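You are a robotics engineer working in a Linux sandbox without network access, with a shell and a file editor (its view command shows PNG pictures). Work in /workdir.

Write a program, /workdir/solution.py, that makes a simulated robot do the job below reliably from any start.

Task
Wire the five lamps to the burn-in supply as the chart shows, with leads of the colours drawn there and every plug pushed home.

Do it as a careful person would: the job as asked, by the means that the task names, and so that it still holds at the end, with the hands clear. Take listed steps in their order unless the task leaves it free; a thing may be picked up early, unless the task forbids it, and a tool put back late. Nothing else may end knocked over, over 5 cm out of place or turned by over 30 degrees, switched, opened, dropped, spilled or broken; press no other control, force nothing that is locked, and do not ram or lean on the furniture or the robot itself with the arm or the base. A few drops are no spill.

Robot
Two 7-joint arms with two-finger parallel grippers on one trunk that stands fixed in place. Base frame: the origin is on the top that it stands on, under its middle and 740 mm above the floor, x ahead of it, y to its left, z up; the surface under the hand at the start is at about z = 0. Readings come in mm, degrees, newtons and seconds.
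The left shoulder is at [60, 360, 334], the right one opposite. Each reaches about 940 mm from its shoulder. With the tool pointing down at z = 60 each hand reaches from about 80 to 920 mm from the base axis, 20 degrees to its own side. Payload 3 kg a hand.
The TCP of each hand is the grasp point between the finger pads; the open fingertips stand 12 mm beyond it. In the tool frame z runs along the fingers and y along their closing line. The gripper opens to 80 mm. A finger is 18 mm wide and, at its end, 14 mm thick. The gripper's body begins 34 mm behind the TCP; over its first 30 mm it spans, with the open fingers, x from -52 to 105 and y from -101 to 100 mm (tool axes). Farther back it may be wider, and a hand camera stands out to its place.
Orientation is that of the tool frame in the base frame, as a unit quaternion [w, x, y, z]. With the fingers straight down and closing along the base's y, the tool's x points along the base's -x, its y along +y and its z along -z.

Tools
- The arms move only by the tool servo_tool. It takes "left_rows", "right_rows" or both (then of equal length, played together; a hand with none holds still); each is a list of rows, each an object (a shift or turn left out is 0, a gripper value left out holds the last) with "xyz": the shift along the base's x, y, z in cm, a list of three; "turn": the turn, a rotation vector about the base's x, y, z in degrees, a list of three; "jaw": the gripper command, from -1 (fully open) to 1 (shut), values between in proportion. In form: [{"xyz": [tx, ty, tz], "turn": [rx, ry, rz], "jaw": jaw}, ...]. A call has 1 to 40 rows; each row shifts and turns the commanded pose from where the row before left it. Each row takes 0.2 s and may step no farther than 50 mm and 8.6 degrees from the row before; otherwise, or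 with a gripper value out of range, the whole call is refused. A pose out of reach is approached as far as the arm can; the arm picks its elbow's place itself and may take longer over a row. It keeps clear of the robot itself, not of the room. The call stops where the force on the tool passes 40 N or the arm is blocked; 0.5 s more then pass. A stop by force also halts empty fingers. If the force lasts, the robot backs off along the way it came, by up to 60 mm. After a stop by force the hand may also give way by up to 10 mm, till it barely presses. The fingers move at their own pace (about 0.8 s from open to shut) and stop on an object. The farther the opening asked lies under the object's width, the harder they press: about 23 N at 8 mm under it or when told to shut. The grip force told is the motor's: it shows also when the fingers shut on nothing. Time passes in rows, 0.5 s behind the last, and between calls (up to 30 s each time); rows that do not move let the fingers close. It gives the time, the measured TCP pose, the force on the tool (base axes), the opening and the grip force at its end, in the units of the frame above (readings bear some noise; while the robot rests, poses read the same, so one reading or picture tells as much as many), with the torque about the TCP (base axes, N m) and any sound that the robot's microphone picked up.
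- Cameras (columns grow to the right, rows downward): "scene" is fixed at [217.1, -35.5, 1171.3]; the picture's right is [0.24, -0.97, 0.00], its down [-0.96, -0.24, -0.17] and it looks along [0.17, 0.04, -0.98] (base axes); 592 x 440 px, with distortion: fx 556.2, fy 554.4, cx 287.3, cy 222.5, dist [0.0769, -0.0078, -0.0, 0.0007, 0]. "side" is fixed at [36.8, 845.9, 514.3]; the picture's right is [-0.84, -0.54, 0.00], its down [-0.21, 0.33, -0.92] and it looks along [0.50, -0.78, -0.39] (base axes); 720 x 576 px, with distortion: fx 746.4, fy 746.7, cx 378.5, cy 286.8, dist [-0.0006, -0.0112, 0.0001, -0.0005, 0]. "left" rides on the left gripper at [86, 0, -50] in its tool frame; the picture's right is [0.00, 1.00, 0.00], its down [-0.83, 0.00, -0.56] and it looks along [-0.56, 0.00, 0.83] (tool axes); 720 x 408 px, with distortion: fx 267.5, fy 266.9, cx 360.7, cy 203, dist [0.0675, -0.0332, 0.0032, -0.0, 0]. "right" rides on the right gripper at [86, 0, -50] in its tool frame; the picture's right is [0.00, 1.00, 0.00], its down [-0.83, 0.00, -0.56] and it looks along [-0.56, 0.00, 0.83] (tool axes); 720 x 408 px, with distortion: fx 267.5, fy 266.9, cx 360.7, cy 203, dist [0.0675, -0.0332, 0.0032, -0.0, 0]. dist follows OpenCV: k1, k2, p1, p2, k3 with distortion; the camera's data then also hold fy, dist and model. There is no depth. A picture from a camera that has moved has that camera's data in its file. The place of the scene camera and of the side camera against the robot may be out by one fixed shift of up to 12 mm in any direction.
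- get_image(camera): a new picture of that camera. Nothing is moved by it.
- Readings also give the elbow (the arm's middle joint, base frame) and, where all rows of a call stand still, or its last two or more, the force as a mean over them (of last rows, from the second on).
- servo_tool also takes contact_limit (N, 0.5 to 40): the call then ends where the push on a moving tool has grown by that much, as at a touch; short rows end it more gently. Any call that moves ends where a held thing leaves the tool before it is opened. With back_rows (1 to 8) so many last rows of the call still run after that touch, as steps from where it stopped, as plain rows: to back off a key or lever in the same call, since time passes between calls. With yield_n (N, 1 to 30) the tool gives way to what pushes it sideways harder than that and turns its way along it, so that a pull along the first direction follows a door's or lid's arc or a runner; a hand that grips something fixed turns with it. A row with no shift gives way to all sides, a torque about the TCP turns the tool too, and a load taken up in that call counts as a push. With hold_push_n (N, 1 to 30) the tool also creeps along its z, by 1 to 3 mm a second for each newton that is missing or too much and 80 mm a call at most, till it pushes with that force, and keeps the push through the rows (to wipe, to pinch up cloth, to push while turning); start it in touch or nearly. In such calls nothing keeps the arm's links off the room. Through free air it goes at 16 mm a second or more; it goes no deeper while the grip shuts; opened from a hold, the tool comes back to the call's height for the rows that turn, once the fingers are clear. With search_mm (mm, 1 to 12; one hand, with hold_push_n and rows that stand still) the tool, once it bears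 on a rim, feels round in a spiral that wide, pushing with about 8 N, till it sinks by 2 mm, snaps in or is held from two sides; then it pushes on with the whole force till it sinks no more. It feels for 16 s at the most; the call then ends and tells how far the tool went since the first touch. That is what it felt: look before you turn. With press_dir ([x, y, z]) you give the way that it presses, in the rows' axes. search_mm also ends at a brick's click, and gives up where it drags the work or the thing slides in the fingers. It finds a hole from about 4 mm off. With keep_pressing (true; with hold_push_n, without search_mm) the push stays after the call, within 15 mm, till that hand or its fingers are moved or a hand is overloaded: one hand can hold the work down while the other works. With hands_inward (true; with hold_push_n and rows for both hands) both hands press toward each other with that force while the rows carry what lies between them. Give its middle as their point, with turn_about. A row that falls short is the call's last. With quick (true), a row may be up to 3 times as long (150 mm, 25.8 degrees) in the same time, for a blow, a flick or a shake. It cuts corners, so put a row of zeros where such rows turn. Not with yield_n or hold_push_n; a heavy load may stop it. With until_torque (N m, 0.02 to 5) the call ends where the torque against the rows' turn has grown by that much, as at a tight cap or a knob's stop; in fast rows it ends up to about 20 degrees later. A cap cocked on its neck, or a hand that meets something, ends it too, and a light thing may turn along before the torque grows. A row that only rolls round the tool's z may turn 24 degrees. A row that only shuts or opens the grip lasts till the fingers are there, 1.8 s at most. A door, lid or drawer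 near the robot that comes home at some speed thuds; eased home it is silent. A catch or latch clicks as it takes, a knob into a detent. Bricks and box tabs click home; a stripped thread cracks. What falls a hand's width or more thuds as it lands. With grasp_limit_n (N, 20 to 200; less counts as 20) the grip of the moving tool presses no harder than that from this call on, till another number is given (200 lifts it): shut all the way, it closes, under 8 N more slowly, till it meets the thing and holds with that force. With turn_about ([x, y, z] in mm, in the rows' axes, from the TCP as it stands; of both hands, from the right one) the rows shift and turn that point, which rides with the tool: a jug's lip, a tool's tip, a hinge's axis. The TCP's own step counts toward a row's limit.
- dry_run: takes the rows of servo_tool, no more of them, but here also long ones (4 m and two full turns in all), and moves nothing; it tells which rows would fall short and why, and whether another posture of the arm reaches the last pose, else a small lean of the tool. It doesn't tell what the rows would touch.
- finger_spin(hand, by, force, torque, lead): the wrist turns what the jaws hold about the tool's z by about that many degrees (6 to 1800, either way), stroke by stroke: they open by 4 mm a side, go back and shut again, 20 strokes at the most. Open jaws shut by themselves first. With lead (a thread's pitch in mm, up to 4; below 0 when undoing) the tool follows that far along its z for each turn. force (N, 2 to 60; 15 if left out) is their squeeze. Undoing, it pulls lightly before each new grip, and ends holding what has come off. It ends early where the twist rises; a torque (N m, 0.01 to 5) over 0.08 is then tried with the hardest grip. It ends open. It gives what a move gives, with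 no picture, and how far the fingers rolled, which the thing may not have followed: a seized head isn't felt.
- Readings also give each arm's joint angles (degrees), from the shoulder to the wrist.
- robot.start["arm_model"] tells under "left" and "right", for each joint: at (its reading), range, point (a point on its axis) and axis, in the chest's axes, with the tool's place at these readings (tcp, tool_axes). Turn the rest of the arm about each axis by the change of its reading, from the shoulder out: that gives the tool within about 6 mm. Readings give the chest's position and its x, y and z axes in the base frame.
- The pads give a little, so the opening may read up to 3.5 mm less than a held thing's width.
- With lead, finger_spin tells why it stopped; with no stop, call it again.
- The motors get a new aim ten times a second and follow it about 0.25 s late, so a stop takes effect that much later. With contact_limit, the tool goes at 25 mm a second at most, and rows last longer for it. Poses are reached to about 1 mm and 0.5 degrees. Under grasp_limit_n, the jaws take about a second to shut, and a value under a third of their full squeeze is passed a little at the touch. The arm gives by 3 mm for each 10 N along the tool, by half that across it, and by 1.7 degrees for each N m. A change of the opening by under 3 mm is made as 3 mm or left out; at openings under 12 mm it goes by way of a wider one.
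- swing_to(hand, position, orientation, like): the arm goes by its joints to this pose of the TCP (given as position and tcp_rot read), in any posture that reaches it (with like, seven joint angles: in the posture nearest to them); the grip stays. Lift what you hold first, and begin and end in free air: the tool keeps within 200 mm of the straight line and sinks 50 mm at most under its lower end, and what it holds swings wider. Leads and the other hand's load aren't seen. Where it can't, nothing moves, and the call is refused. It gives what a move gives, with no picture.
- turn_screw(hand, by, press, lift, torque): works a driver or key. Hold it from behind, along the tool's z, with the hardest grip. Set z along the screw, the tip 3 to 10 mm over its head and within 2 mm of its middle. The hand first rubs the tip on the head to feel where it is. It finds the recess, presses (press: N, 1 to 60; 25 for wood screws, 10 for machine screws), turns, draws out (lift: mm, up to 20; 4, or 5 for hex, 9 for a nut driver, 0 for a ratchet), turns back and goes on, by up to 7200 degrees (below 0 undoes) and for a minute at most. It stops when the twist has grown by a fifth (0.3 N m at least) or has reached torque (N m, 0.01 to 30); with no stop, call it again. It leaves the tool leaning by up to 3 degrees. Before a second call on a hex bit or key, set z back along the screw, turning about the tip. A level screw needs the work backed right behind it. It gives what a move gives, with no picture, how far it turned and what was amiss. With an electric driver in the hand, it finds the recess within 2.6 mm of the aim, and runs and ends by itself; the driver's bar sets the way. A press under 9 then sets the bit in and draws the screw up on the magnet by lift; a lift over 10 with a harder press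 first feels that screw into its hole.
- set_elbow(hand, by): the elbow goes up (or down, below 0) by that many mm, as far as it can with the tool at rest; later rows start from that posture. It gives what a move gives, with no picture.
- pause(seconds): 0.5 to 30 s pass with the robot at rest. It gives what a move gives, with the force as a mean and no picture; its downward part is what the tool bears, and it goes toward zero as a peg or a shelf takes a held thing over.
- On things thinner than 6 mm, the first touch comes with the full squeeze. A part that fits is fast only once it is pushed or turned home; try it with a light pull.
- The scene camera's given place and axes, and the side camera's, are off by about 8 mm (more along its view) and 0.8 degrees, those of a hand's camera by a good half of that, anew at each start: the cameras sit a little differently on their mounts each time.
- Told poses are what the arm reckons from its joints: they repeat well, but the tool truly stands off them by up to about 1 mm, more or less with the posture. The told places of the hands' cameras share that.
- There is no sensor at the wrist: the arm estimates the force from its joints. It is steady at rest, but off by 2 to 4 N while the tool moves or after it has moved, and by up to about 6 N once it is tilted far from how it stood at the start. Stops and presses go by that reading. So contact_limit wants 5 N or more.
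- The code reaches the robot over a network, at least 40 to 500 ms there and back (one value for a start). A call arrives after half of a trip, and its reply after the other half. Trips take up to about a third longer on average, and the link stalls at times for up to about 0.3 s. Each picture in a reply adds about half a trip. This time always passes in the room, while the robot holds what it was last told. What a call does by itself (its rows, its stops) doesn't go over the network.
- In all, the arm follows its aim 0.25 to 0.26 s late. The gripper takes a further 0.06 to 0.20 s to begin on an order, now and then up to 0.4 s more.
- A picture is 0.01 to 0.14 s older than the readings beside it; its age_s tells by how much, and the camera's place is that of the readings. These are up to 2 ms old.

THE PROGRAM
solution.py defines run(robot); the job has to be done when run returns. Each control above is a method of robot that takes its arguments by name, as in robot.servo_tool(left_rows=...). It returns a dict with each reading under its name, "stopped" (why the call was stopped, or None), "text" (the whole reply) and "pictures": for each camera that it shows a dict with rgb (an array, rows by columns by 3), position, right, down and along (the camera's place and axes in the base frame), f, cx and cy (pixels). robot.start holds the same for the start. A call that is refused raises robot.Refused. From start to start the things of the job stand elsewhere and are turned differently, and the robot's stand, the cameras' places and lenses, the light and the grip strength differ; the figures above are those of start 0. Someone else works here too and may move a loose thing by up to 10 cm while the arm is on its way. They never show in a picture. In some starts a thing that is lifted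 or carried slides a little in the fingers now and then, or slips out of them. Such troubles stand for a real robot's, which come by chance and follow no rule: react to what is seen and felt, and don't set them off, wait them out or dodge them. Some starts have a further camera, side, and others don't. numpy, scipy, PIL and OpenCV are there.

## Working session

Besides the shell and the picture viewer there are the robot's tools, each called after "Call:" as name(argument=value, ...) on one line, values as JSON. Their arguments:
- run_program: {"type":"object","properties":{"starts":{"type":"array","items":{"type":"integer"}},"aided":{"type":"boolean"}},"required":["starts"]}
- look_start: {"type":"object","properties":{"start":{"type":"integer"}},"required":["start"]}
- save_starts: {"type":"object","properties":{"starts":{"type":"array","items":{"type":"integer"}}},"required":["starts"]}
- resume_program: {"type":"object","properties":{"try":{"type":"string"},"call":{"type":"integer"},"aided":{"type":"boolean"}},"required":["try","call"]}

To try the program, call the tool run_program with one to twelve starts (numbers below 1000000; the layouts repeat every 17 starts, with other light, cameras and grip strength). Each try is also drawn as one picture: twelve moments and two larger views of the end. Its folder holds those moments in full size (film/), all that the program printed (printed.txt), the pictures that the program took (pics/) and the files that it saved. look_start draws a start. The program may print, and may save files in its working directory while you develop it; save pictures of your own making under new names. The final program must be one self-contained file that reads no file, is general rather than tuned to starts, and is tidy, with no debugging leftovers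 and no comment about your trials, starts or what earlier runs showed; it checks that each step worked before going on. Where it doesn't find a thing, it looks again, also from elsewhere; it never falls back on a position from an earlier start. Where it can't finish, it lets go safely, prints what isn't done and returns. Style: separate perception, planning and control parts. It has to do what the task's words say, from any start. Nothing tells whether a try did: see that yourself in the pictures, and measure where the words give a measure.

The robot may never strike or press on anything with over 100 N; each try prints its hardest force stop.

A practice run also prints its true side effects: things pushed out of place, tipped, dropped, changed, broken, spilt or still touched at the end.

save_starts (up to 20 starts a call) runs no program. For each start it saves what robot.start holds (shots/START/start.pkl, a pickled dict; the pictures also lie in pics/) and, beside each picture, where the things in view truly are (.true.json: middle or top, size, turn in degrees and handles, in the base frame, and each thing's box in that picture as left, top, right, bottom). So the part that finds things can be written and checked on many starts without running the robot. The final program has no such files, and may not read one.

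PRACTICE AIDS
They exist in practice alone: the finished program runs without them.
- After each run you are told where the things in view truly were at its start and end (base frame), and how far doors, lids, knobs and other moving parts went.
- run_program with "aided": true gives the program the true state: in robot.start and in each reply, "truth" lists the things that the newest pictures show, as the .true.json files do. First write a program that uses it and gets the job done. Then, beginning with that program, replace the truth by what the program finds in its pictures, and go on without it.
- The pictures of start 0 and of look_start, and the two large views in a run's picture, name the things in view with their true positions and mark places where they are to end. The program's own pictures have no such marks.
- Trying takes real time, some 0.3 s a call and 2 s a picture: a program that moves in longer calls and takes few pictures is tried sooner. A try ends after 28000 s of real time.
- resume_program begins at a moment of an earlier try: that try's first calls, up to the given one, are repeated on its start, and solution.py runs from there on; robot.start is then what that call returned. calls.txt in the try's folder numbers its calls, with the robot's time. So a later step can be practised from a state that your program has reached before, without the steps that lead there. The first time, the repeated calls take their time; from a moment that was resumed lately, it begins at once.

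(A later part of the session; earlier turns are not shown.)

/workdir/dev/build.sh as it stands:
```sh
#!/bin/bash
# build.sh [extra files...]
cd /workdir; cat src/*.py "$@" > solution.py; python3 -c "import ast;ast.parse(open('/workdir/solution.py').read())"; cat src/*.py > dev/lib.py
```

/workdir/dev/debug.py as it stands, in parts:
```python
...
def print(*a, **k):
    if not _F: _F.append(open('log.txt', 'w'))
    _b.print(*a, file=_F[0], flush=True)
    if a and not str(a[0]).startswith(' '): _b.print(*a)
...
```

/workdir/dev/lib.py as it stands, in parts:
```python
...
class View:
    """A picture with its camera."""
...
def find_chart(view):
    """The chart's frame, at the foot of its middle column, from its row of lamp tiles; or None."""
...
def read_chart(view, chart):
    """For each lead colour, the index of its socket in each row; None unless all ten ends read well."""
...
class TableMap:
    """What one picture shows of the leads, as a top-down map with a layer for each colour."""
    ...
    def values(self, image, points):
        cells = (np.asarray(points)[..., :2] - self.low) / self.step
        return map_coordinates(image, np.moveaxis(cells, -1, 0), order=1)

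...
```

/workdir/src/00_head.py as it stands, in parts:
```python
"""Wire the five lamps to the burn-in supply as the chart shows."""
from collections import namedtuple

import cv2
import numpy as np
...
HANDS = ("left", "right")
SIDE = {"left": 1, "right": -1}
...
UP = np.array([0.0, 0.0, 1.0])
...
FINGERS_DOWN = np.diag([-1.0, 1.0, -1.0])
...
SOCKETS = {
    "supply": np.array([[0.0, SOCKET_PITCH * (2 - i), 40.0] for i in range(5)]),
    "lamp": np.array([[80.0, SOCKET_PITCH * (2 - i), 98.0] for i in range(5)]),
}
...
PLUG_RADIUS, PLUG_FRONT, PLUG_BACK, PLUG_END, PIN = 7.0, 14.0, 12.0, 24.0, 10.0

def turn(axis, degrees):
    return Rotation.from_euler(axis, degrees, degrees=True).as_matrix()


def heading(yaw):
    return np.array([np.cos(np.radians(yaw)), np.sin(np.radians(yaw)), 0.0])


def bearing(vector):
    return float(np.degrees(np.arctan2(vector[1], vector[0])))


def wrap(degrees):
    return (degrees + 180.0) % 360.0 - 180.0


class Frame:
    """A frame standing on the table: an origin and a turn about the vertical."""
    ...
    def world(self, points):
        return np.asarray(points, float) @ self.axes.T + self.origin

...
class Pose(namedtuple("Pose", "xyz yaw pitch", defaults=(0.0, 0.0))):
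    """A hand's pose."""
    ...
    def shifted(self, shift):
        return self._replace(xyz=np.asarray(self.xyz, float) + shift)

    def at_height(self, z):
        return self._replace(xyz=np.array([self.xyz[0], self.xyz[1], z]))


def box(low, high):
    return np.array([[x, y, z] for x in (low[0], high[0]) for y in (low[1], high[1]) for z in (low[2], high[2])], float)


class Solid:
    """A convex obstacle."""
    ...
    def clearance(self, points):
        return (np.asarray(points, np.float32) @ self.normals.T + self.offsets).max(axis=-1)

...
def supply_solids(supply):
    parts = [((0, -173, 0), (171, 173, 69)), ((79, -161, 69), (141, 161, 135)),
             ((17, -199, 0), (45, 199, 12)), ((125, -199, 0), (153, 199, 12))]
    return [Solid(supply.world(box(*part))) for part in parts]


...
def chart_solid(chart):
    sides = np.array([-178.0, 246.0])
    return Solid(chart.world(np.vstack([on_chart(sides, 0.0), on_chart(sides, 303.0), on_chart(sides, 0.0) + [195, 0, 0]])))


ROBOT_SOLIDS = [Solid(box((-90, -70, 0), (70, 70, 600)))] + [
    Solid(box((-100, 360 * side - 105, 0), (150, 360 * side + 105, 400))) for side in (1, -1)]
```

```bash
cd /workdir; cat > src/14_scene.py <<'E'
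class Scene:
    """The loose plugs and the cables that some maps show together."""

    def __init__(self, maps):
        self.plugs = []
        for plug in sorted((plug for table in maps for colour in COLOURS for plug in table.plugs(colour)),
                           key=lambda plug: -plug.score):
            if all(other.colour != plug.colour or np.linalg.norm(other.xyz - plug.xyz) > 12 for other in self.plugs):
                self.plugs.append(plug)
        self.marks = {colour: thinned(np.vstack([table.marks(colour) for table in maps])) for colour in COLOURS}
        coloured = cKDTree(np.vstack([self.marks[colour] for colour in COLOURS[:-1]]))
        self.marks["black"] = self.marks["black"][coloured.query(self.marks["black"])[0] > SHADOW_WIDTH]
        self.maps = maps

    def plugs_of(self, colour):
        return [plug for plug in self.plugs if plug.colour == colour][:2]

    def others(self, colour):
        """The marks of all leads but this one."""
        return np.vstack([self.marks[other] for other in COLOURS if other != colour])

    def seen(self, points):
        return np.max([table.values(table.seen.astype(np.float32), points) for table in self.maps], axis=0) > 0.5

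    def along_cable(self, colour, start, gap=14.0):
        """For each mark of a lead, how far along the cable it is from a place; infinite if not joined to it."""
        marks = self.marks[colour]
        if not len(marks):
            return np.zeros(0)
        tree = cKDTree(marks)
        distance, nearest = tree.query(start)
        return dijkstra(tree.sparse_distance_matrix(tree, gap), indices=nearest) + distance

    def share_in_one_piece(self, plug):
        """How much of a lead is seen unbroken from a plug on: less than all where others lie across it."""
        lengths = self.along_cable(plug.colour, plug.xyz, gap=4.5)
        whole = np.isfinite(self.along_cable(plug.colour, plug.xyz))
        return np.isfinite(lengths).sum() / max(whole.sum(), 1)


def thinned(points, cell=2.0):
    return points[np.unique(np.round(points[:, :2] / cell), axis=0, return_index=True)[1]]


E
cat > src/20_plan.py <<'E'
Hold = namedtuple("Hold", "colour hand pose cost plug slack")


def lattice(xs, ys, zs):
    return np.array([[x, y, z] for x in xs for y in ys for z in zs], float)


HAND_POINTS = np.vstack([
    lattice((-10, 10), (-28, -14, 14, 28), (11, -8)),
    lattice((-11, 11), (-40, 40), (-22,)),
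    lattice((-30, 0, 30), np.linspace(-102, 102, 11), (-34, -70, -135)),
    lattice((-52,), (-40, 0, 40), (-36, -70, -110)),
    lattice((55, 80, 105), (-18, 18), (-34, -70)),
    [70 * heading(yaw) - z * UP for yaw in range(0, 360, 45) for z in (170, 250)]])


def hand_clearance(poses, solids):
    """For each pose, how far the hand stays from the solids."""
    points = np.array([HAND_POINTS @ pose.axes.T + pose.xyz for pose in poses]).reshape(-1, len(HAND_POINTS), 3)
    return np.min([solid.clearance(points).min(axis=1) for solid in solids], axis=0)


def from_shoulder(hand, pose):
    """Range, bearing and height of the wrist from the shoulder."""
    offset = pose.xyz - WRIST * pose.axes[:, 2] - SHOULDER * [1, SIDE[hand], 1]
    return np.hypot(*offset[:2]), bearing(offset), offset[2]


def wound(hand, pose):
    """The same pose, with its yaw counted the way round that this wrist can turn."""
    azimuth = from_shoulder(hand, pose)[1]
    return pose._replace(yaw=azimuth + SIDE[hand] * (wrap(SIDE[hand] * (pose.yaw - azimuth) + 45) - 45))


def reach_margin(hand, pose):
    """Roughly by how many mm a pose, and the way down to it, lie within the arm's range."""
    distance, azimuth, height = from_shoulder(hand, pose)
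    twist = SIDE[hand] * (wound(hand, pose).yaw - azimuth)
    folded = np.hypot(max(distance - 88, 0), max(height, 0)) - 192
    stretched = 700 - np.hypot(distance - 88, max(abs(height), 150))
    return min(folded, distance - 200, stretched, 2 * (twist + 200), 2 * (105 - twist), 4 * (100 - abs(azimuth)))


def arc(hand, start, goal):
    """Poses from start to goal that go round the shoulder and not across it."""
    shoulder = SHOULDER * [1, SIDE[hand], 0]
    first, last = (np.array([np.hypot(*(pose.xyz - shoulder)[:2]), bearing(pose.xyz - shoulder), pose.xyz[2],
                             pose.yaw, pose.pitch]) for pose in (start, goal))
    count = int(max(np.linalg.norm(goal.xyz - start.xyz) / 75, abs(goal.yaw - start.yaw) / 23)) + 1
    return [Pose(shoulder + distance * heading(azimuth) + z * UP, yaw, pitch)
            for distance, azimuth, z, yaw, pitch in np.linspace(first, last, count + 1)[1:]]


def line(start, end, pitch=12.0):
    return np.linspace(start, end, int(np.linalg.norm(end - start) / pitch) + 2)


def crowding(pose, marks):
    """How many marks lie where the fingers would come down and close."""
    local = Frame(*pose.xyz[:2], pose.yaw).local(marks)
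    return int(((np.abs(local[:, 0]) < 13) & (np.abs(local[:, 1]) < GRASP_OPENING / 2 + 16)).sum())


def grasp_pose(xyz, yaw):
    return Pose(np.r_[(xyz - GRASP_BEHIND * heading(yaw))[:2], GRASP_HEIGHT], yaw)


class Planner:
    """Chooses what to take hold of and where to put it."""

    def __init__(self, supplies, chart, wiring):
        self.supplies, self.wiring = supplies, wiring
        self.supply = supplies["left"]
        self.fixed = supply_solids(self.supply) + [chart_solid(chart)] + ROBOT_SOLIDS
        self.plugged = set()
        self.failures = []

    def socket(self, colour, row):
        return SOCKETS[row][self.wiring[colour][row]]

    def solids(self):
        plugs = [self.supply.world(self.socket(*end) + box((-42, -9, -9), (0, 9, 9))) for end in self.plugged]
        return self.fixed + [Solid(corners) for corners in plugs]

    def next_row(self, colour):
        return "lamp" if (colour, "supply") in self.plugged else "supply"

    def wanted(self):
        """The leads to work on now. Supply ends go first, as the lamps' cables would hang in their way."""
        for row in SOCKETS:
            colours = [colour for colour in COLOURS if (colour, row) not in self.plugged]
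            if colours:
                return colours
        return []

    def anchor(self, colour):
        """Where the cable leaves the lead's plugged end, or None."""
        for row in SOCKETS:
            if (colour, row) in self.plugged:
                return self.supply.world(self.socket(colour, row) - [PLUG_FRONT + PLUG_END, 0, 0])
        return None

    def seat(self, hand, colour, back=0.0, up=0.0):
        """The hand's pose with the lead's next plug home, or so far back and up from there."""
        offset = [-PLUG_FRONT - GRASP_BEHIND - back, 0, GRASP_HEIGHT - PLUG_RADIUS + up]
        supply = self.supplies[hand]
        return Pose(supply.world(self.socket(colour, self.next_row(colour)) + offset), supply.yaw)

    def hands_for(self, colour):
        return [hand for hand in HANDS if reach_margin(hand, self.seat(hand, colour, STAND_OFF)) > 0]

    def bad_luck(self, hand, pose):
        """How often a hold like this one has failed."""
        return sum((1.0 if hand == other else 0.5) for other, place in self.failures
                   if np.linalg.norm((place - pose.xyz)[:2]) < 12)

    def ease(self, poses, hands):
        """For each pose, by how many mm the best of the hands can take it."""
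        reach = [max(reach_margin(hand, pose) for hand in hands) for pose in poses]
        return np.minimum(reach, 2 * (hand_clearance(poses, self.solids()) - CLEARANCE))

    def grasp(self, scene, plug, hand):
        """A hold on a plug, or None where the hand has no room or no reach."""
        pose = wound(hand, grasp_pose(plug.xyz, plug.yaw))
        ease = self.ease([pose], [hand])[0]
        bodies = [line(other.xyz - 14 * heading(other.yaw), other.xyz + 20 * heading(other.yaw), 3.0) + side * heading(other.yaw + 90)
                  for other in scene.plugs if np.linalg.norm(other.xyz - plug.xyz) > 8 for side in (-4, 4)]
        if ease < 0 or any(crowding(pose, body) for body in bodies):
            return None
        own = scene.marks[plug.colour]
        own = own[np.abs(Frame(*plug.xyz[:2], plug.yaw).local(own)[:, 1]) > 12]
        clutter = crowding(pose, np.vstack([scene.others(plug.colour), own]))
        cost = (min(clutter / 5, 3) + 3 * self.bad_luck(hand, pose) + 4 * (1 - plug.score)
                + 2 * (1 - scene.share_in_one_piece(plug)) + max(0, 1 - ease / 40))
        return Hold(plug.colour, hand, pose, cost, plug, 0.0)

    def grasps(self, scene):
        """Holds on plugs that the same hand can then push home, the best first."""
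        holds = [self.grasp(scene, plug, hand) for colour in self.wanted()
                 for plug in scene.plugs_of(colour) for hand in self.hands_for(colour)]
        return sorted((hold for hold in holds if hold and hold.cost < WORST_GRASP), key=lambda hold: hold.cost)

    def table_spots(self, scene):
        spots = lattice(np.arange(110.0, 680.0, 25.0), np.arange(-560.0, 561.0, 25.0) + self.supply.origin[1], (PLUG_RADIUS,))
        room = np.min([solid.clearance(spots) for solid in self.fixed], axis=0)
        return spots[scene.seen(spots) & (room > 50)]

    def over_obstacle(self, points, margin):
        return any((solid.clearance(points * [1, 1, 0] + PLUG_RADIUS * UP) < margin).any() for solid in self.fixed)

    def hanging_pose(self, hand, spot):
        """The hand's pose that hangs a lead's free plug over a spot."""
        return Pose(np.r_[spot[:2] + HANG_BEHIND * heading(self.supply.yaw)[:2], HANG_HEIGHT], self.supply.yaw)

    def parking(self, scene, hold):
        """Where to lay the free plug of a lead while its other one goes to the supply; or None."""
        front = self.supply.world(self.socket(hold.colour, "supply") * [0, 1, 0] + [-100, 0, PLUG_RADIUS])
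        spots = self.table_spots(scene)
        distance = np.linalg.norm(spots - front, axis=1)
        spots = [spot for spot in spots[(distance > 130) & (distance < 290)]
                 if reach_margin(hold.hand, self.hanging_pose(hold.hand, spot)) > 10
                 and not self.over_obstacle(line(spot, front), 20)]
        if not spots:
            return None
        ease = self.ease([grasp_pose(spot, bearing(spot - front)) for spot in spots], HANDS)
        room = cKDTree(scene.others(hold.colour)).query(spots)[0]
        plugs = cKDTree(np.array([plug.xyz for plug in scene.plugs if plug.colour != hold.colour]).reshape(-1, 3))
        lane = np.array([plugs.query(line(spot, front))[0].min() for spot in spots])
        aside = np.abs(self.supply.local(spots)[:, 1])
        worth = (1.5 * np.minimum(ease, 70) + np.minimum(room, 80) + np.minimum(lane, 70)
                 + 0.2 * np.minimum(aside, 330) + 0.15 * np.linalg.norm(spots - front, axis=1))
        return spots[worth.argmax()]

    def loose_ends(self, scene, colour):
        """The lead's loose plugs; for one that is not seen, the place of the socket that it lacks."""
        plugs = [plug.xyz for plug in scene.plugs_of(colour)][:2 if self.anchor(colour) is None else 1]
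        return plugs or [self.supply.world(self.socket(colour, self.next_row(colour)) * [0, 1, 0])]

    def pinch(self, scene, colour, hand, near, yaw, pitch):
        """A hold on a lead's cable where it passes nearest to a place; or None."""
        marks = scene.marks[colour]
        if not len(marks):
            return None
        nearest = marks[np.linalg.norm(marks - near, axis=1).argmin()]
        piece = marks[np.linalg.norm(marks - nearest, axis=1) < 12][:, :2]
        if len(piece) < 8:
            return None
        spread, axes = np.linalg.eigh(np.cov(piece.T))
        yaw += wrap(2 * (bearing(axes[:, 1]) - yaw)) / 2
        lean = np.radians(pitch)
        tip = 12 * np.array([-np.sin(lean), -np.cos(lean)]) + 8 * np.sign(pitch) * np.array([np.cos(lean), -np.sin(lean)])
        pose = wound(hand, Pose(np.r_[piece.mean(axis=0), 0] - tip[0] * heading(yaw) + (1 - tip[1]) * UP, yaw, pitch))
        if spread[0] > 0.25 * spread[1] or reach_margin(hand, pose) < 0:
            return None
        ease = self.ease([pose], [hand])[0]
        own = marks[np.abs(Frame(*pose.xyz[:2], yaw).local(marks)[:, 1]) > 12]
        clutter = crowding(pose, np.vstack([scene.others(colour), own]))
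        cost = 1 + min(clutter / 3, 5) + 3 * self.bad_luck(hand, pose) + abs(pitch) / 25 + max(0, 1 - ease / 30)
        return Hold(colour, hand, pose, cost, None, 0.0) if ease > -CLEARANCE else None

    def tow_holds(self, scene, colour):
        """Holds by which a lead can be moved, each with the loose end that it would draw along; the best first."""
        holds = [(self.grasp(scene, plug, hand), plug.xyz) for plug in scene.plugs_of(colour) for hand in HANDS]
        marks, anchor = scene.marks[colour], self.anchor(colour)
        for end in self.loose_ends(scene, colour):
            if scene.plugs_of(colour) or anchor is None:
                lengths = scene.along_cable(colour, end)
            else:
                lengths = CABLE_LENGTH - scene.along_cable(colour, anchor * [1, 1, 0], gap=25.0)
            for index in np.unique(np.round(marks / 12), axis=0, return_index=True)[1]:
                if 50 < lengths[index] < 330:
                    for hand, yaw, pitch in product(HANDS, (0.0, 180.0), PINCH_PITCHES):
                        hold = self.pinch(scene, colour, hand, marks[index], yaw, pitch)
                        if hold:
                            holds.append((hold._replace(cost=hold.cost + lengths[index] / 150, slack=lengths[index]), end))
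        return sorted(((hold, end) for hold, end in holds if hold), key=lambda pair: pair[0].cost)

    def tow_goal(self, scene, hold, end):
        """The pose to which a hold is to be carried so that the loose end can then be grasped; or None."""
        anchor, start = self.anchor(hold.colour), hold.pose
        room = cKDTree(scene.others(hold.colour))
        goals, landings = [], []
        for spot in self.table_spots(scene):
            goal = start._replace(xyz=np.r_[spot[:2], start.xyz[2]])
            gap = np.linalg.norm(end - spot)
            if not hold.slack + 70 < gap < hold.slack + 350 or self.over_obstacle(line(start.xyz, spot)[2:], 5):
                continue
            if anchor is not None and np.linalg.norm(spot - anchor) > CABLE_LENGTH - hold.slack - 30:
                continue
            if reach_margin(hold.hand, goal) > 10 and wound(hold.hand, goal).yaw - goal.yaw < 1:
                goals.append(goal)
                landings.append(grasp_pose(spot + (end - spot) * hold.slack / gap, bearing(end - spot) if hold.slack else start.yaw))
        if not goals:
            return None
        ease = np.minimum(self.ease(landings, self.hands_for(hold.colour)), 3 * self.ease(goals, [hold.hand]))
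        lanes = np.array([(room.query(line(start.xyz, goal.xyz))[0] < 15).sum() for goal in goals])
        lengths = np.array([np.linalg.norm(goal.xyz - start.xyz) for goal in goals])
        worth = 1.5 * np.minimum(ease, 80) + np.minimum(room.query([pose.xyz for pose in landings])[0], 70) - 3 * lanes - 0.1 * lengths
        return goals[np.where(ease > 0, worth, -np.inf).argmax()] if ease.max() > 0 else None

    def tows(self, scene):
        """Holds with the poses to carry them to, the best first."""
        holds = sorted((pair for colour in self.wanted() for pair in self.tow_holds(scene, colour)), key=lambda pair: pair[0].cost)
        for hold, end in holds[:60]:
            goal = self.tow_goal(scene, hold, end)
            if goal is not None:
                yield hold, goal


E
python3 - <<'E'
s=open('src/00_head.py').read()
s=s.replace("from collections import namedtuple\n","from collections import namedtuple\nfrom itertools import product\n")
s=s.replace("\n\n\ndef turn(","""
CABLE_LENGTH, SHADOW_WIDTH = 400.0, 6.0

SHOULDER, WRIST = np.array([60.0, 360.0, 334.0]), 210.0
GRASP_OPENING, GRASP_HEIGHT, GRASP_BEHIND = 28.0, 14.5, 2.0
CLEARANCE, STAND_OFF, WORST_GRASP = 8.0, 26.0, 6.5
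HANG_HEIGHT, HANG_BEHIND = 440.0, 55.0
LOOK_HEIGHT, TRAVEL_HEIGHT = 110.0, 320.0
PINCH_PITCHES = (0.0, -15.0, 18.0, 32.0)


def turn(""",1)
s=s.replace("""    return Rotation.from_euler(axis, degrees, degrees=True).as_matrix()
""","""    c, s = np.cos(np.radians(degrees)), np.sin(np.radians(degrees))
    return np.array([[c, -s, 0], [s, c, 0], [0, 0, 1]] if axis == "z" else [[c, 0, s], [0, 1, 0], [-s, 0, c]])
""")
open('src/00_head.py','w').write(s)
E
cat > src/30_arms.py <<'E'
class Arms:
    """Moves the hands, keeps their commanded poses and takes their pictures."""

    def __init__(self, robot):
        self.robot = robot
        self.state = robot.start
        self.mounts = {hand: np.zeros(6) for hand in HANDS}
        self.aim, self.aim_axes = {}, {}
        self.sounds = ""
        for hand in HANDS:
            self.adopt(hand)

    def position(self, hand):
        return np.array(self.state[hand + "_position"], float)

    def axes(self, hand):
        w, x, y, z = self.state[hand + "_tcp_rot"]
        return Rotation.from_quat([x, y, z, w]).as_matrix()

    def opening(self, hand):
        return self.state[hand + "_gripper_width"]

    def adopt(self, hand):
        """Take the measured pose as the commanded one."""
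        axes = self.axes(hand)
        yaw, pitch, _ = Rotation.from_matrix(axes @ FINGERS_DOWN).as_euler("ZYX", degrees=True)
        self.aim[hand] = wound(hand, Pose(self.position(hand), yaw, pitch))
        self.aim_axes[hand] = axes

    def note(self, reply):
        self.state = reply
        self.sounds += "".join(line for line in reply["text"].splitlines() if line.startswith("heard"))

    def steps(self, hand, poses, stride, spin=8.0):
        """Rows through the poses, each with the pose at which it ends."""
        start, axes, steps = self.aim[hand], self.aim_axes[hand], []
        for goal in poses:
            shift = np.asarray(goal.xyz, float) - start.xyz
            yaw, pitch = goal.yaw - start.yaw, goal.pitch - start.pitch
            count = int(np.ceil(max(np.linalg.norm(shift) / stride, np.hypot(yaw, pitch) / spin, 1e-6)))
            for part in np.arange(1, count + 1) / count:
                pose = Pose(start.xyz + part * shift, start.yaw + part * yaw, start.pitch + part * pitch)
                rotation = Rotation.from_matrix(pose.axes @ axes.T).as_rotvec(degrees=True)
                steps.append(({"xyz": (shift / count / 10).tolist(), "turn": rotation.tolist()}, pose))
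                axes = pose.axes
            start = goal
        return steps

    def can(self, hand, *poses):
        """Whether the arm could go through the poses from where it is."""
        rows = [row for row, _ in self.steps(hand, poses, 150.0, 30.0)]
        return "fall short" not in self.robot.dry_run(**{hand + "_rows": rows[:40]})["text"]

    def move(self, hand, *poses, opening=None, stride=40.0, rest=1, **options):
        """Go through the poses. Tells whether the hand got there without being stopped."""
        steps = self.steps(hand, poses, stride)
        steps += [({"xyz": [0, 0, 0]}, poses[-1] if poses else self.aim[hand])] * rest
        jaw = {} if opening is None else {"jaw": 1 - opening / 40.0}
        for first in range(0, len(steps), 40):
            batch = steps[first:first + 40]
            self.note(self.robot.servo_tool(**{hand + "_rows": [{**row, **jaw} for row, _ in batch]}, **options))
            goal = batch[-1][1]
            if self.state["stopped"] or any(words in self.state["text"] for words in ("out of reach", "is now the measured")):
                self.adopt(hand)
                return False
            self.aim[hand], self.aim_axes[hand] = goal, goal.axes
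        return True

    def way_to(self, hand, goal):
        """Poses that lead up, over everything on the table and down to a goal."""
        start, goal = self.aim[hand], wound(hand, goal)
        start, over = (pose.at_height(max(pose.xyz[2], TRAVEL_HEIGHT)) for pose in (start, goal))
        return [start, *arc(hand, start, over), goal]

    def travel(self, hand, goal, opening=None):
        """Take an empty hand to a pose; from a fresh posture if it falls short."""
        if self.move(hand, *self.way_to(hand, goal), opening=opening):
            return True
        self.unfold(hand)
        return self.move(hand, *self.way_to(hand, goal), opening=opening)

    def unfold(self, hand):
        """Back to the arm's plain posture, elbow up."""
        self.move(hand, self.aim[hand].at_height(max(self.aim[hand].xyz[2], TRAVEL_HEIGHT + 60)))
        try:
            self.note(self.robot.swing_to(hand=hand, position=[450.0, 360.0 * SIDE[hand], 420.0],
                                          orientation=[0.0, 0.0, 1.0, 0.0], like=[0, -30, 0, 137, 0, 73, 0]))
        except self.robot.Refused:
            return
        self.adopt(hand)

    def look(self, hand):
        picture = self.robot.get_image(camera=hand)["pictures"][hand]
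        return View(picture, self.mounts[hand])


E
cat > src/40_job.py <<'E'
class GiveUp(Exception):
    """The job cannot go on."""


def pose_at(x, y, z, yaw=0.0, pitch=0.0):
    return Pose(np.array([x, y, z], float), yaw, pitch)


def other(hand):
    return HANDS[1 - HANDS.index(hand)]


class Job:
    """Runs the work: look, take a plug, push it home, check, and so on till all ten are in."""

    def __init__(self, robot):
        self.arms = Arms(robot)
        self.plan = None
        self.last_hand = "left"

    def park(self, hand):
        place = pose_at(300, 620 * SIDE[hand], 480)
        if np.linalg.norm(self.arms.aim[hand].xyz - place.xyz) > 5:
            self.arms.travel(hand, place)

    def view_from(self, hand, pose):
        self.arms.travel(hand, pose, opening=80)
        return self.arms.look(hand)

    def study(self):
        """Find and read the chart, find the supply, and fit both cameras to it."""
        self.park("right")
        chart, wiring = self.study_chart()
        supply, supplies = self.find_supply(), {}
        for hand in HANDS:
            self.park(other(hand))
            self.arms.mounts[hand], supplies[hand] = self.calibrate(hand, supply)
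            self.last_hand = hand
        self.plan = Planner(supplies, chart, wiring)

    def study_chart(self):
        for pose in (pose_at(400, 340, 380, 0, -22), pose_at(330, 250, 400, 0, -15), pose_at(450, 450, 380, 0, -22),
                     pose_at(380, 0, 400, 0, -22), pose_at(330, -200, 400, -20, -22)):
            view = self.view_from("left", pose)
            chart = find_chart(view)
            wiring = chart and read_chart(view, chart)
            if wiring:
                return chart, wiring
        raise GiveUp("the chart could not be read")

    def find_supply(self):
        for pose in (pose_at(430, 0, 380, 0, 15), pose_at(430, -150, 400, 0, 10), pose_at(520, 150, 420, 0, 10)):
            supply = find_supply(self.view_from("left", pose))
            if supply:
                return supply
        raise GiveUp("the supply was not found")

    def calibrate(self, hand, supply):
        pictures, side = [], SIDE[hand]
        self.arms.travel(hand, Pose(supply.world([-50, -40 * side, TRAVEL_HEIGHT]), supply.yaw), opening=80)
        for views in (((-50, 0, 175, 0, -15), (-40, 70, 150, -35, -10), (-55, 0, 90, 0, 0), (-50, -60, 150, 10, -10)),
                      ((-70, -30, 120, 0, -10), (-30, -90, 170, 20, -5), (-40, 20, 140, -20, 0))):
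            for x, y, z, yaw, pitch in views:
                pose = Pose(supply.world([x, y * side, z]), supply.yaw + yaw * side, pitch)
                while reach_margin(hand, pose) < 15:
                    pose = pose.shifted(-10 * side * supply.axes[:, 1])
                self.arms.move(hand, pose)
                pictures.append(self.arms.look(hand).picture)
            result = calibrate(pictures, supply)
            if result:
                return result
        raise GiveUp("the supply's sockets were not found")

    def survey(self, wide=False):
        """Map the table in front of the supply and on both sides of it."""
        x, y, _ = self.plan.supply.origin
        first, maps = self.last_hand, []
        stops = [(first, pose_at(x - 60, y, 380, 0, 25), (60, y - 420), (x + 60, y + 420))]
        for hand in (first, other(first)):
            side = SIDE[hand]
            stops.append((hand, pose_at(x + 50, y + 350 * side, 380, -90 * side, 20),
                          (100, y + 390 * side - 240), (730, y + 390 * side + 240)))
            if wide:
                stops.append((hand, pose_at(x + 50, y + 560 * side, 380, -90 * side, 25),
                              (60, y + 570 * side - 160), (730, y + 570 * side + 160)))
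                stops.append((hand, pose_at(x + 260, y + 250 * side, 380, 0, 25),
                              (x, y + 250 * side - 300), (780, y + 250 * side + 300)))
        for hand, pose, low, high in stops:
            maps.append(TableMap(self.view_from(hand, pose), low, high, 1.5, self.plan.solids()))
        return Scene(maps)

    def close_look(self, hand, height):
        place = self.arms.aim[hand].xyz
        return Scene([TableMap(self.arms.look(hand), place - 120, place + 120, 0.8, self.plan.solids(), height)])

    def take(self, hold):
        """Go to a hold, look at it again from close by and shut the fingers on it. Gives the hold as taken, or None."""
        arms, hand, colour = self.arms, hold.hand, hold.colour
        self.park(other(hand))
        self.last_hand = hand
        if not arms.travel(hand, hold.pose.at_height(LOOK_HEIGHT), opening=80):
            return None
        for _ in range(3):
            hover = arms.aim[hand]
            if hold.plug:
                scene = self.close_look(hand, PLUG_RADIUS)
                plug = min(scene.plugs_of(colour), key=lambda plug: np.linalg.norm(plug.xyz - hold.plug.xyz), default=None)
                seen = plug and self.plan.grasp(scene, plug, hand)
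            else:
                seen = self.plan.pinch(self.close_look(hand, 2.0), colour, hand, hold.pose.xyz, hold.pose.yaw, hold.pose.pitch)
            print("  close", seen)
            if not seen or seen.cost > WORST_GRASP or abs(seen.pose.yaw - hover.yaw) > 60:
                return None
            hold = seen._replace(slack=hold.slack)
            if np.linalg.norm((hold.pose.xyz - hover.xyz)[:2]) < 20 and abs(hold.pose.yaw - hover.yaw) < 15:
                break
            if not arms.move(hand, hold.pose.at_height(LOOK_HEIGHT)):
                return None
        if not arms.move(hand, hold.pose.at_height(80), hold.pose.shifted(18 * UP), opening=GRASP_OPENING, stride=25):
            return None
        arms.move(hand, hold.pose, contact_limit=8)
        arms.move(hand, opening=0, rest=4)
        if self.holds(hand, hold):
            return hold
        self.let_go(hand)
        return None

    def holds(self, hand, hold):
        low, high = (12.0, 14.6) if hold.plug else (1.5, 6.0)
        return low < self.arms.opening(hand) < high

    def let_go(self, hand):
        self.arms.move(hand, opening=GRASP_OPENING, rest=3)
        self.arms.move(hand, self.arms.aim[hand].shifted(60 * UP), stride=20)

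    def tow(self, hold, goal):
        """Carry a hold to another place, so that the lead trails after it."""
        arms, hand = self.arms, hold.hand
        start, over = hold.pose.at_height(90), goal.at_height(90)
        if arms.move(hand, start, *arc(hand, start, over), goal.shifted(15 * UP), stride=25):
            arms.move(hand, goal.shifted((1 if hold.plug else 8) * UP), contact_limit=8)
        self.let_go(hand)

    def carry(self, hold, spot):
        """Bring the held plug before its socket; lay the lead's other plug on the spot on the way."""
        arms, hand = self.arms, hold.hand
        over = self.plan.seat(hand, hold.colour, STAND_OFF, 60)
        start = hold.pose.at_height(80)
        if spot is None:
            start = hold.pose.at_height(over.xyz[2])
            way = [start, *arc(hand, start, over)]
        else:
            hanging = self.plan.hanging_pose(hand, spot)
            top = hold.pose.at_height(HANG_HEIGHT)
            down = hanging.at_height(HANG_HEIGHT - 70)
            way = [top, *arc(hand, top, hanging), down, *arc(hand, down, over)]
        arms.look(hand)
        return arms.move(hand, *way, stride=22) and self.holds(hand, hold)

    def push_home(self, hold):
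        arms, hand, colour = self.arms, hold.hand, hold.colour
        seat = self.plan.seat(hand, colour)
        axis, across = heading(seat.yaw), heading(seat.yaw + 90)
        if not arms.move(hand, self.plan.seat(hand, colour, STAND_OFF), stride=20):
            return False
        arms.look(hand)
        for sideways, up in ((0, 0), (0, -5), (0, 5), (5, 0), (-5, 0)):
            aim = seat.shifted(sideways * across + up * UP)
            if not (arms.move(hand, aim.shifted(-(PIN + 4) * axis), stride=10) and self.holds(hand, hold)):
                return False
            arms.sounds = ""
            arms.move(hand, rest=3, hold_push_n=20, search_mm=5, press_dir=axis.tolist())
            miss = Frame(*seat.xyz[:2], seat.yaw).local(arms.position(hand)) - seat.xyz[2] * UP
            print("   pushed", colour, hand, np.round(miss, 1), arms.sounds)
            if "snap" in arms.sounds and abs(miss[0]) < 6:
                return True
            arms.move(hand, arms.aim[hand].shifted(-(PIN + 4 + miss[0]) * axis), stride=10)
        return False

    def connect(self, scene, hold):
        row = self.plan.next_row(hold.colour)
        spot = self.plan.parking(scene, hold) if self.plan.anchor(hold.colour) is None else None
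        print(" connect", hold, row, spot)
        taken = self.take(hold)
        if not taken:
            self.plan.failures.append((hold.hand, hold.pose.xyz))
            return
        if self.carry(taken, spot) and self.push_home(taken):
            self.plan.plugged.add((hold.colour, row))
        else:
            print("FAILED", hold.colour, row)
        self.let_go(hold.hand)

    def step(self):
        for wide in (False, True):
            scene = self.survey(wide)
            print(" scene", [(p.colour, *np.round(p.xyz[:2]).tolist(), round(p.yaw), round(p.score, 2)) for p in scene.plugs])
            for hold in self.plan.grasps(scene):
                return self.connect(scene, hold)
            if wide or any(scene.plugs_of(colour) for colour in self.plan.wanted()):
                for hold, goal in self.plan.tows(scene):
                    print(" tow", hold, goal)
                    taken = self.take(hold)
                    self.plan.failures.append((hold.hand, hold.pose.xyz))
                    return taken and self.tow(taken, goal)
        raise GiveUp("no way was found to take the remaining plugs")

    def work(self):
        self.study()
        for steps in range(22):
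            if not self.plan.wanted():
                print("done in", steps)
                return
            self.step()
        raise GiveUp("too many attempts failed")


def run(robot):
    job = Job(robot)
    try:
        job.work()
    except GiveUp as trouble:
        print("Not done:", trouble, job.plan and job.plan.wanted())
    for hand in HANDS:
        job.park(hand)
E
sed -i 's/^_TAG = .*/_TAG = [""]\nnp.set_printoptions(precision=1, suppress=True, legacy="1.25")/' dev/debug.py; dev/build.sh dev/debug.py
```

```text
(no output)
```

Call:
run_program(starts=[0,1], aided=true)

```text
start 0: the program ran to its end; ended at 840 s after 329 calls; force stops 0; side effects: none; picture: runs/009_start0/film.png
truly, at the start (base frame, mm): red lead middle [230.0, 157.0, 3.0]; red plug middle [345.0, 193.0, 7.0], turned -83.0 degrees; red plug middle [350.0, 149.0, 7.0], turned -83.0 degrees; blue lead middle [259.0, 241.0, 3.0]; blue plug middle [354.0, 315.0, 7.0], turned -62.0 degrees; blue plug middle [374.0, 276.0, 7.0], turned -62.0 degrees; green lead middle [352.0, -315.0, 3.0]; green plug middle [469.0, -289.0, 7.0], turned -88.0 degrees; green plug middle [471.0, -333.0, 7.0], turned -88.0 degrees; black lead middle [357.0, 345.0, 3.0]; black plug middle [458.0, 375.0, 7.0], turned -61.0 degrees; black plug middle [479.0, 336.0, 7.0], turned -61.0 degrees; orange lead middle [349.0, -501.0, 3.0]; orange plug middle [433.0, -415.0, 7.0], turned -55.0 degrees; orange plug middle [458.0, -451.0, 7.0], turned -55.0 degrees; wiring chart middle [676.0, 331.0, 133.0], turned -82.0 degrees
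truly, at the end (base frame, mm): red lead middle [285.0, 145.0, 12.0]; red plug middle [373.0, 253.0, 9.0], turned 144.0 degrees; red plug middle [366.0, 80.0, 40.0], turned 90.0 degrees; blue lead middle [245.0, 117.0, 11.0]; blue plug middle [313.0, 265.0, 7.0], turned -46.0 degrees; blue plug middle [366.0, 16.0, 40.0], turned -92.0 degrees; green lead middle [381.0, 287.0, 5.0]; green plug middle [287.0, 185.0, 7.0], turned -38.0 degrees; green plug middle [330.0, 216.0, 8.0], turned -66.0 degrees; black lead middle [228.0, -37.0, 9.0]; black plug middle [267.0, 101.0, 7.0], turned -23.0 degrees; black plug middle [366.0, -115.0, 40.0], turned -90.0 degrees; orange lead middle [265.0, -145.0, 9.0]; orange plug middle [305.0, -260.0, 7.0], turned -159.0 degrees; orange plug middle [365.0, -180.0, 39.0], turned -91.0 degrees
Not done: too many attempts failed ['green']
real time 385 cpu 50

start 1: the program ran to its end; ended at 671 s after 300 calls; force stops 0; side effects: none; picture: runs/009_start1/film.png
truly, at the start (base frame, mm): red lead middle [338.0, 140.0, 3.0]; red plug middle [441.0, 202.0, 7.0], turned -70.0 degrees; red plug middle [457.0, 160.0, 7.0], turned -70.0 degrees; blue lead middle [284.0, 329.0, 3.0]; blue plug middle [402.0, 310.0, 7.0], turned -110.0 degrees; blue plug middle [387.0, 268.0, 7.0], turned -110.0 degrees; green lead middle [449.0, -272.0, 3.0]; green plug middle [572.0, -262.0, 7.0], turned -109.0 degrees; green plug middle [558.0, -304.0, 7.0], turned -109.0 degrees; black lead middle [310.0, 426.0, 3.0]; black plug middle [430.0, 439.0, 7.0], turned -94.0 degrees; black plug middle [426.0, 395.0, 7.0], turned -94.0 degrees; orange lead middle [311.0, -394.0, 3.0]; orange plug middle [431.0, -395.0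, 7.0], turned -101.0 degrees; orange plug middle [423.0, -439.0, 7.0], turned -101.0 degrees; wiring chart middle [670.0, 254.0, 133.0], turned -79.0 degrees
truly, at the end (base frame, mm): red lead middle [341.0, 21.0, 53.0]; red plug middle [446.0, 15.0, 98.0], turned -90.0 degrees; red plug middle [355.0, 146.0, 9.0], turned -9.0 degrees; blue lead middle [325.0, 90.0, 39.0]; blue plug middle [366.0, 15.0, 40.0], turned -90.0 degrees; blue plug middle [446.0, 80.0, 98.0], turned -90.0 degrees; green lead middle [338.0, -134.0, 45.0]; green plug middle [366.0, -50.0, 40.0], turned -89.0 degrees; green plug middle [446.0, -180.0, 98.0], turned -68.0 degrees; black lead middle [311.0, -52.0, 38.0]; black plug middle [446.0, -50.0, 98.0], turned -74.0 degrees; black plug middle [366.0, -115.0, 40.0], turned -90.0 degrees; orange lead middle [361.0, -200.0, 61.0]; orange plug middle [446.0, -115.0, 98.0], turned -90.0 degrees; orange plug middle [366.0, -180.0, 40.0], turned -90.0 degrees
done in 14
real time 338 cpu 25
```

```bash
cd /workdir; cat > dev/lg.sh <<'E'
#!/bin/bash
# compact log: lg.sh run
grep -E -v '^  #|^ scene' /workdir/runs/$1/log.txt > /dev/null
grep -E '^ (connect|tow)|^  close|pushed|^[A-Za-z]|stopped|out of reach|heard|REFUSED|swing|fall short' /workdir/runs/$1/log.txt | grep -v 'it sank and bears again' | sed -E 's/Hold\(colour=//; s/pose=Pose\(xyz=array//; s/Pose\(xyz=array//; s/, plug=Plug\([^)]*\)[^)]*\)//; s/, plug=None//; s/([0-9]\.[0-9])[0-9]+/\1/g; s/hand=//; s/ +/ /g; s/F=\[[^]]*\] //' | cut -c1-${2:-210}
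E
chmod +x dev/lg.sh; dev/lg.sh 009_start1; echo; dev/lg.sh 009_start0 | head -70
```

```text
 connect 'black', 'left', ([424.5, 392.9, 14.5]), yaw=-4.9, pitch=0.0), cost=0.6, slack=0.0) supply [210. 163.3 7. ]
 close 'black', 'left', ([426.1, 393.8, 14.5]), yaw=-4.1, pitch=0.0), cost=0.4, slack=0.0)
 pushed black left [ 0.6 1.3 -1.4] heard: snap
 connect 'blue', 'left', ([401.5, 309.8, 14.5]), yaw=-17.1, pitch=0.0), cost=2.2, slack=0.0) supply [310. 288.3 7. ]
 close 'blue', 'left', ([402.7, 308.4, 14.5]), yaw=-19.2, pitch=0.0), cost=0.2, slack=0.0)
 pushed blue left [ 2.1 1.2 -0.4] heard: snap
 connect 'orange', 'right', ([ 421.3, -439.7, 14.5]), yaw=-13.0, pitch=0.0), cost=3.4, slack=0.0) supply [ 485. -386.7 7. ]
 close 'orange', 'right', ([ 421. , -440.2, 14.5]), yaw=-10.6, pitch=0.0), cost=3.2, slack=0.0)
 pushed orange right [-0.1 1.9 -0.2] heard: snap
 tow 'red', 'right', ([334. , 164. , 15.4]), yaw=191.4, pitch=32.0), cost=3.3, slack=115.9) ([360. , 388.3, 15.4]), yaw=191.4, pitch=32.0)
 close 'red', 'right', ([333.6, 166.7, 15.4]), yaw=190.1, pitch=32.0), cost=2.3, slack=0.0)
 #104 servo r t=228 p=[360.0, 388.8, 149.2] w=80.0 j=[62, 56, 18, 66, -55, 56, -90] right hand out of reach, approached as far as the arm can: row 2 (row 2: the arm would meet the other arm; short by 12.0 mm an
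 #105 servo r t=229 p=[360.1, 388.8, 149.1] w=80.0 j=[61, 56, 18, 66, -55, 56, -90] right hand out of reach, approached as far as the arm can: row 1 (row 1: the arm would meet the other arm; short by 38.0 mm an
 #106 swing r t=232 p=[449.5, -360.1, 419.9] w=80.0 j=[0, -31, 0, 136, 0, 75, 0]
 connect 'red', 'left', ([467.9, 358.3, 14.5]), yaw=-21.9, pitch=0.0), cost=1.2, slack=0.0) supply [435. 288.3 7. ]
 close 'red', 'left', ([469. , 358.3, 14.5]), yaw=-22.4, pitch=0.0), cost=1.0, slack=0.0)
 pushed red left [1.4 1.3 0.2] heard: snap
 tow 'green', 'right', ([ 362.4, -275.4, 14.9]), yaw=-80.8, pitch=18.0), cost=4.1, slack=207.2) ([ 410. , -561.7, 14.9]), yaw=-80.8, pitch=18.0)
 close 'green', 'right', ([ 359.8, -272.2, 14.9]), yaw=-87.1, pitch=18.0), cost=2.9, slack=0.0)
 connect 'green', 'right', ([ 509.7, -373.1, 14.5]), yaw=57.6, pitch=0.0), cost=0.3, slack=0.0) supply [ 285. -336.7 7. ]
 close 'green', 'right', ([ 511.3, -374.7, 14.5]), yaw=57.8, pitch=0.0), cost=0.9, slack=0.0)
 pushed green right [2.9 1.8 1.1] heard: snap
 connect 'orange', 'right', ([ 356.1, -381.5, 14.5]), yaw=-72.2, pitch=0.0), cost=1.0, slack=0.0) lamp None
 close 'orange', 'right', ([ 352.6, -381.9, 14.5]), yaw=-72.5, pitch=0.0), cost=0.9, slack=0.0)
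 pushed orange right [-0. 1.5 0.3] heard: snap
 connect 'blue', 'right', ([283.5, 189.6, 14.5]), yaw=70.7, pitch=0.0), cost=2.6, slack=0.0) lamp None
 close 'blue', 'right', ([285.6, 187.8, 14.5]), yaw=70.3, pitch=0.0), cost=1.5, slack=0.0)
 pushed blue right [1.8 1.6 0.2] heard: snap
 connect 'black', 'right', ([179.7, 120.6, 14.5]), yaw=105.9, pitch=0.0), cost=0.8, slack=0.0) lamp None
 close 'black', 'right', ([181.7, 123.4, 14.5]), yaw=105.7, pitch=0.0), cost=1.0, slack=0.0)
 pushed black right [ 1.5 1.4 -0.6] heard: snap
 tow 'green', 'left', ([ 234.3, -221.2, 13. ]), yaw=-112.5, pitch=0.0), cost=1.7, slack=77.2) ([ 185. , -111.7, 13. ]), yaw=-112.5, pitch=0.0)
 close 'green', 'left', ([ 233.1, -220.6, 13. ]), yaw=-102.8, pitch=0.0), cost=1.2, slack=0.0)
 #241 servo l t=541 p=[320.1, -52.5, 379.0] w=79.8 j=[-1, -3, 50, 113, 20, 88, 45] heard: thud
 connect 'green', 'left', ([167.2, -19.4, 14.5]), yaw=-219.5, pitch=0.0), cost=1.5, slack=0.0) lamp None
 close 'green', 'left', ([165.3, -18.1, 14.5]), yaw=-219.2, pitch=0.0), cost=2.7, slack=0.0)
 pushed green left [-0.4 1.1 -1.3] heard: snap
 tow 'red', 'right', ([257.5, 95.9, 13. ]), yaw=9.8, pitch=0.0), cost=2.0, slack=150.3) ([135. , 138.3, 13. ]), yaw=9.8, pitch=0.0)
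 close 'red', 'right', ([257.4, 93. , 13. ]), yaw=8.2, pitch=0.0), cost=1.0, slack=0.0)
 #273 servo r t=613 p=[135.0, 137.8, 27.2] w=3.2 j=[59, 30, 19, 133, -28, 20, 92] heard: pop
 #277 servo r t=619 p=[134.6, 138.5, 256.5] w=80.0 j=[47, -2, 34, 133, 2, 49, 70] right hand out of reach, approached as far as the arm can: row 5 (row 5: the arm would meet the other arm; short by 22.0 mm and 
 #278 servo r t=620 p=[134.6, 138.5, 256.4] w=80.0 j=[47, -2, 34, 133, 2, 49, 70] right hand out of reach, approached as far as the arm can: row 1 (row 1: the arm would meet the other arm; short by 31.0 mm and 
 #279 swing r t=622 p=[449.8, -360.6, 419.6] w=80.0 j=[0, -31, 0, 136, 0, 75, 0]
 connect 'red', 'right', ([217.6, 147.6, 14.5]), yaw=44.7, pitch=0.0), cost=1.8, slack=0.0) lamp None
 close 'red', 'right', ([219.6, 147.3, 14.5]), yaw=43.8, pitch=0.0), cost=0.5, slack=0.0)
 pushed red right [ 2.1 1.6 -0.3] heard: snap
done in 14
real time 338 cpu 25

 connect 'black', 'left', ([475.5, 334.7, 14.5]), yaw=28.1, pitch=0.0), cost=0.4, slack=0.0) supply [235. 40.2 7. ]
 close 'black', 'left', ([477.3, 335.6, 14.5]), yaw=28.3, pitch=0.0), cost=0.7, slack=0.0)
 pushed black left [-1.9 0.9 -0.4] 
 pushed black left [ 1.3 0.1 -0.7] heard: snap
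 connect 'orange', 'right', ([ 455.9, -450.3, 14.5]), yaw=35.3, pitch=0.0), cost=0.5, slack=0.0) supply [ 410. -434.8 7. ]
 close 'orange', 'right', ([ 457.1, -450.8, 14.5]), yaw=35.0, pitch=0.0), cost=0.2, slack=0.0)
 pushed orange right [ 0.9 -0.9 1.2] heard: snap
 connect 'blue', 'left', ([371.9, 277.9, 14.5]), yaw=29.0, pitch=0.0), cost=1.8, slack=0.0) supply [310. 265.2 7. ]
 close 'blue', 'left', ([372.2, 276. , 14.5]), yaw=27.5, pitch=0.0), cost=0.1, slack=0.0)
 pushed blue left [0.3 0. 2.8] heard: snap
 tow 'red', 'left', ([295.8, 142.3, 13. ]), yaw=7.3, pitch=0.0), cost=1.5, slack=55.5) ([435. , 340.2, 13. ]), yaw=7.3, pitch=0.0)
 close 'red', 'left', ([294.9, 142.4, 13. ]), yaw=7.4, pitch=0.0), cost=3.1, slack=0.0)
 #101 servo l t=232 p=[294.5, 142.8, 13.1] w=28.1 j=[-58, -40, 124, 156, 89, 32, -10] stopped in row 2 (left hand): the force on the tool changed by as much as was asked; the commanded pose now lies on the row'
 connect 'red', 'left', ([487.5, 342.8, 14.5]), yaw=-1.2, pitch=0.0), cost=0.4, slack=0.0) supply [435. 315.2 7. ]
 close 'red', 'left', ([489.4, 343.4, 14.5]), yaw=-0.7, pitch=0.0), cost=0.2, slack=0.0)
 pushed red left [ 1.3 0.1 -0.2] heard: snap
 tow 'green', 'left', ([ 295.9, -340.7, 13. ]), yaw=-8.9, pitch=0.0), cost=2.1, slack=175.8) ([ 110. , -134.8, 13. ]), yaw=-8.9, pitch=0.0)
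 close 'green', 'left', ([ 295.4, -343.5, 13. ]), yaw=-7.9, pitch=0.0), cost=1.0, slack=0.0)
 #140 servo l t=323 p=[253.8, -307.9, 90.1] w=3.0 j=[42, 54, 41, 88, -41, 56, 87] left hand out of reach, approached as far as the arm can: row 7 (row 7: the arm would meet the robot's body; short by 18.0 mm an
 tow 'green', 'left', ([ 247.3, -326.1, 13. ]), yaw=-182.5, pitch=0.0), cost=5.0, slack=160.7) ([160. , 65.2, 13. ]), yaw=-182.5, pitch=0.0)
 close None
 tow 'green', 'left', ([ 370.8, -292.3, 14.9]), yaw=-169.1, pitch=18.0), cost=5.6, slack=55.4) ([ 310. , -359.8, 14.9]), yaw=-169.1, pitch=18.0)
 close None
 tow 'green', 'left', ([ 319.8, -320.8, 13. ]), yaw=0.6, pitch=0.0), cost=6.5, slack=88.2) ([ 185. , -134.8, 13. ]), yaw=0.6, pitch=0.0)
 close 'green', 'left', ([ 320.3, -317.1, 13. ]), yaw=-11.9, pitch=0.0), cost=6.9, slack=0.0)
 tow 'green', 'left', ([ 305.5, -321.8, 13. ]), yaw=0.8, pitch=0.0), cost=6.6, slack=101.7) ([ 160. , -109.8, 13. ]), yaw=0.8, pitch=0.0)
 close 'green', 'left', ([ 308.6, -313.8, 13. ]), yaw=-16.4, pitch=0.0), cost=6.6, slack=0.0)
 tow 'green', 'left', ([ 280.9, -322.2, 13. ]), yaw=8.6, pitch=0.0), cost=6.8, slack=125.8) ([ 160. , -109.8, 13. ]), yaw=8.6, pitch=0.0)
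 close None
 tow 'green', 'left', ([ 280.8, -295.3, 13. ]), yaw=8.4, pitch=0.0), cost=6.9, slack=135.0) ([ 135. , -134.8, 13. ]), yaw=8.4, pitch=0.0)
 close None
 tow 'green', 'left', ([ 259.3, -295.9, 13. ]), yaw=-190.5, pitch=0.0), cost=7.0, slack=157.3) ([160. , 65.2, 13. ]), yaw=-190.5, pitch=0.0)
 close None
 tow 'green', 'left', ([ 358.5, -293.3, 14.7]), yaw=10.4, pitch=-15.0), cost=6.2, slack=68.8) ([ 185. , -109.8, 14.7]), yaw=10.4, pitch=-15.0)
 close 'green', 'left', ([ 362.4, -293.2, 14.7]), yaw=8.8, pitch=-15.0), cost=10.1, slack=0.0)
 tow 'green', 'left', ([ 247.3, -294. , 13. ]), yaw=-185.9, pitch=0.0), cost=7.1, slack=170.2) ([ 110. , -134.8, 13. ]), yaw=-185.9, pitch=0.0)
 close 'green', 'left', ([ 247.2, -296.3, 13. ]), yaw=-180.3, pitch=0.0), cost=6.0, slack=0.0)
 tow 'green', 'left', ([ 189.9, -173. , 13. ]), yaw=-100.9, pitch=0.0), cost=2.2, slack=191.9) ([185. , 15.2, 13. ]), yaw=-100.9, pitch=0.0)
 close 'green', 'left', ([ 189.1, -171.7, 13. ]), yaw=-106.8, pitch=0.0), cost=1.2, slack=0.0)
 tow 'green', 'left', ([ 221.3, -163.9, 13. ]), yaw=-44.1, pitch=0.0), cost=2.5, slack=187.6) ([185. , 90.2, 13. ]), yaw=-44.1, pitch=0.0)
 close 'green', 'left', ([ 220.7, -165.2, 13. ]), yaw=-44.2, pitch=0.0), cost=1.4, slack=0.0)
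 tow 'green', 'right', ([157.9, 83.1, 14.7]), yaw=222.4, pitch=-15.0), cost=2.8, slack=194.9) ([260. , 190.2, 14.7]), yaw=222.4, pitch=-15.0)
 close 'green', 'right', ([154.5, 80. , 14.7]), yaw=229.5, pitch=-15.0), cost=2.2, slack=0.0)
 tow 'green', 'right', ([256. , 66.6, 14.7]), yaw=72.9, pitch=-15.0), cost=3.6, slack=73.8) ([485. , 315.2, 14.7]), yaw=72.9, pitch=-15.0)
 close None
 tow 'green', 'right', ([284.9, 191.4, 13. ]), yaw=143.7, pitch=0.0), cost=2.4, slack=184.4) ([285. , 365.2, 13. ]), yaw=143.7, pitch=0.0)
 close 'green', 'right', ([286.3, 191.7, 13. ]), yaw=122.9, pitch=0.0), cost=2.9, slack=0.0)
 close 'green', 'right', ([288.9, 192.1, 13. ]), yaw=121.2, pitch=0.0), cost=1.9, slack=0.0)
 connect 'green', 'right', ([267.9, 169.3, 14.5]), yaw=259.7, pitch=0.0), cost=4.0, slack=0.0) supply [ 285. -334.8 7. ]
 close None
 tow 'green', 'right', ([312.2, 307.9, 13. ]), yaw=78.2, pitch=0.0), cost=1.8, slack=122.6) ([435. , 290.2, 13. ]), yaw=78.2, pitch=0.0)
 close 'green', 'right', ([312.4, 307.3, 13. ]), yaw=79.5, pitch=0.0), cost=1.0, slack=0.0)
Not done: too many attempts failed ['green']
real time 385 cpu 50
```

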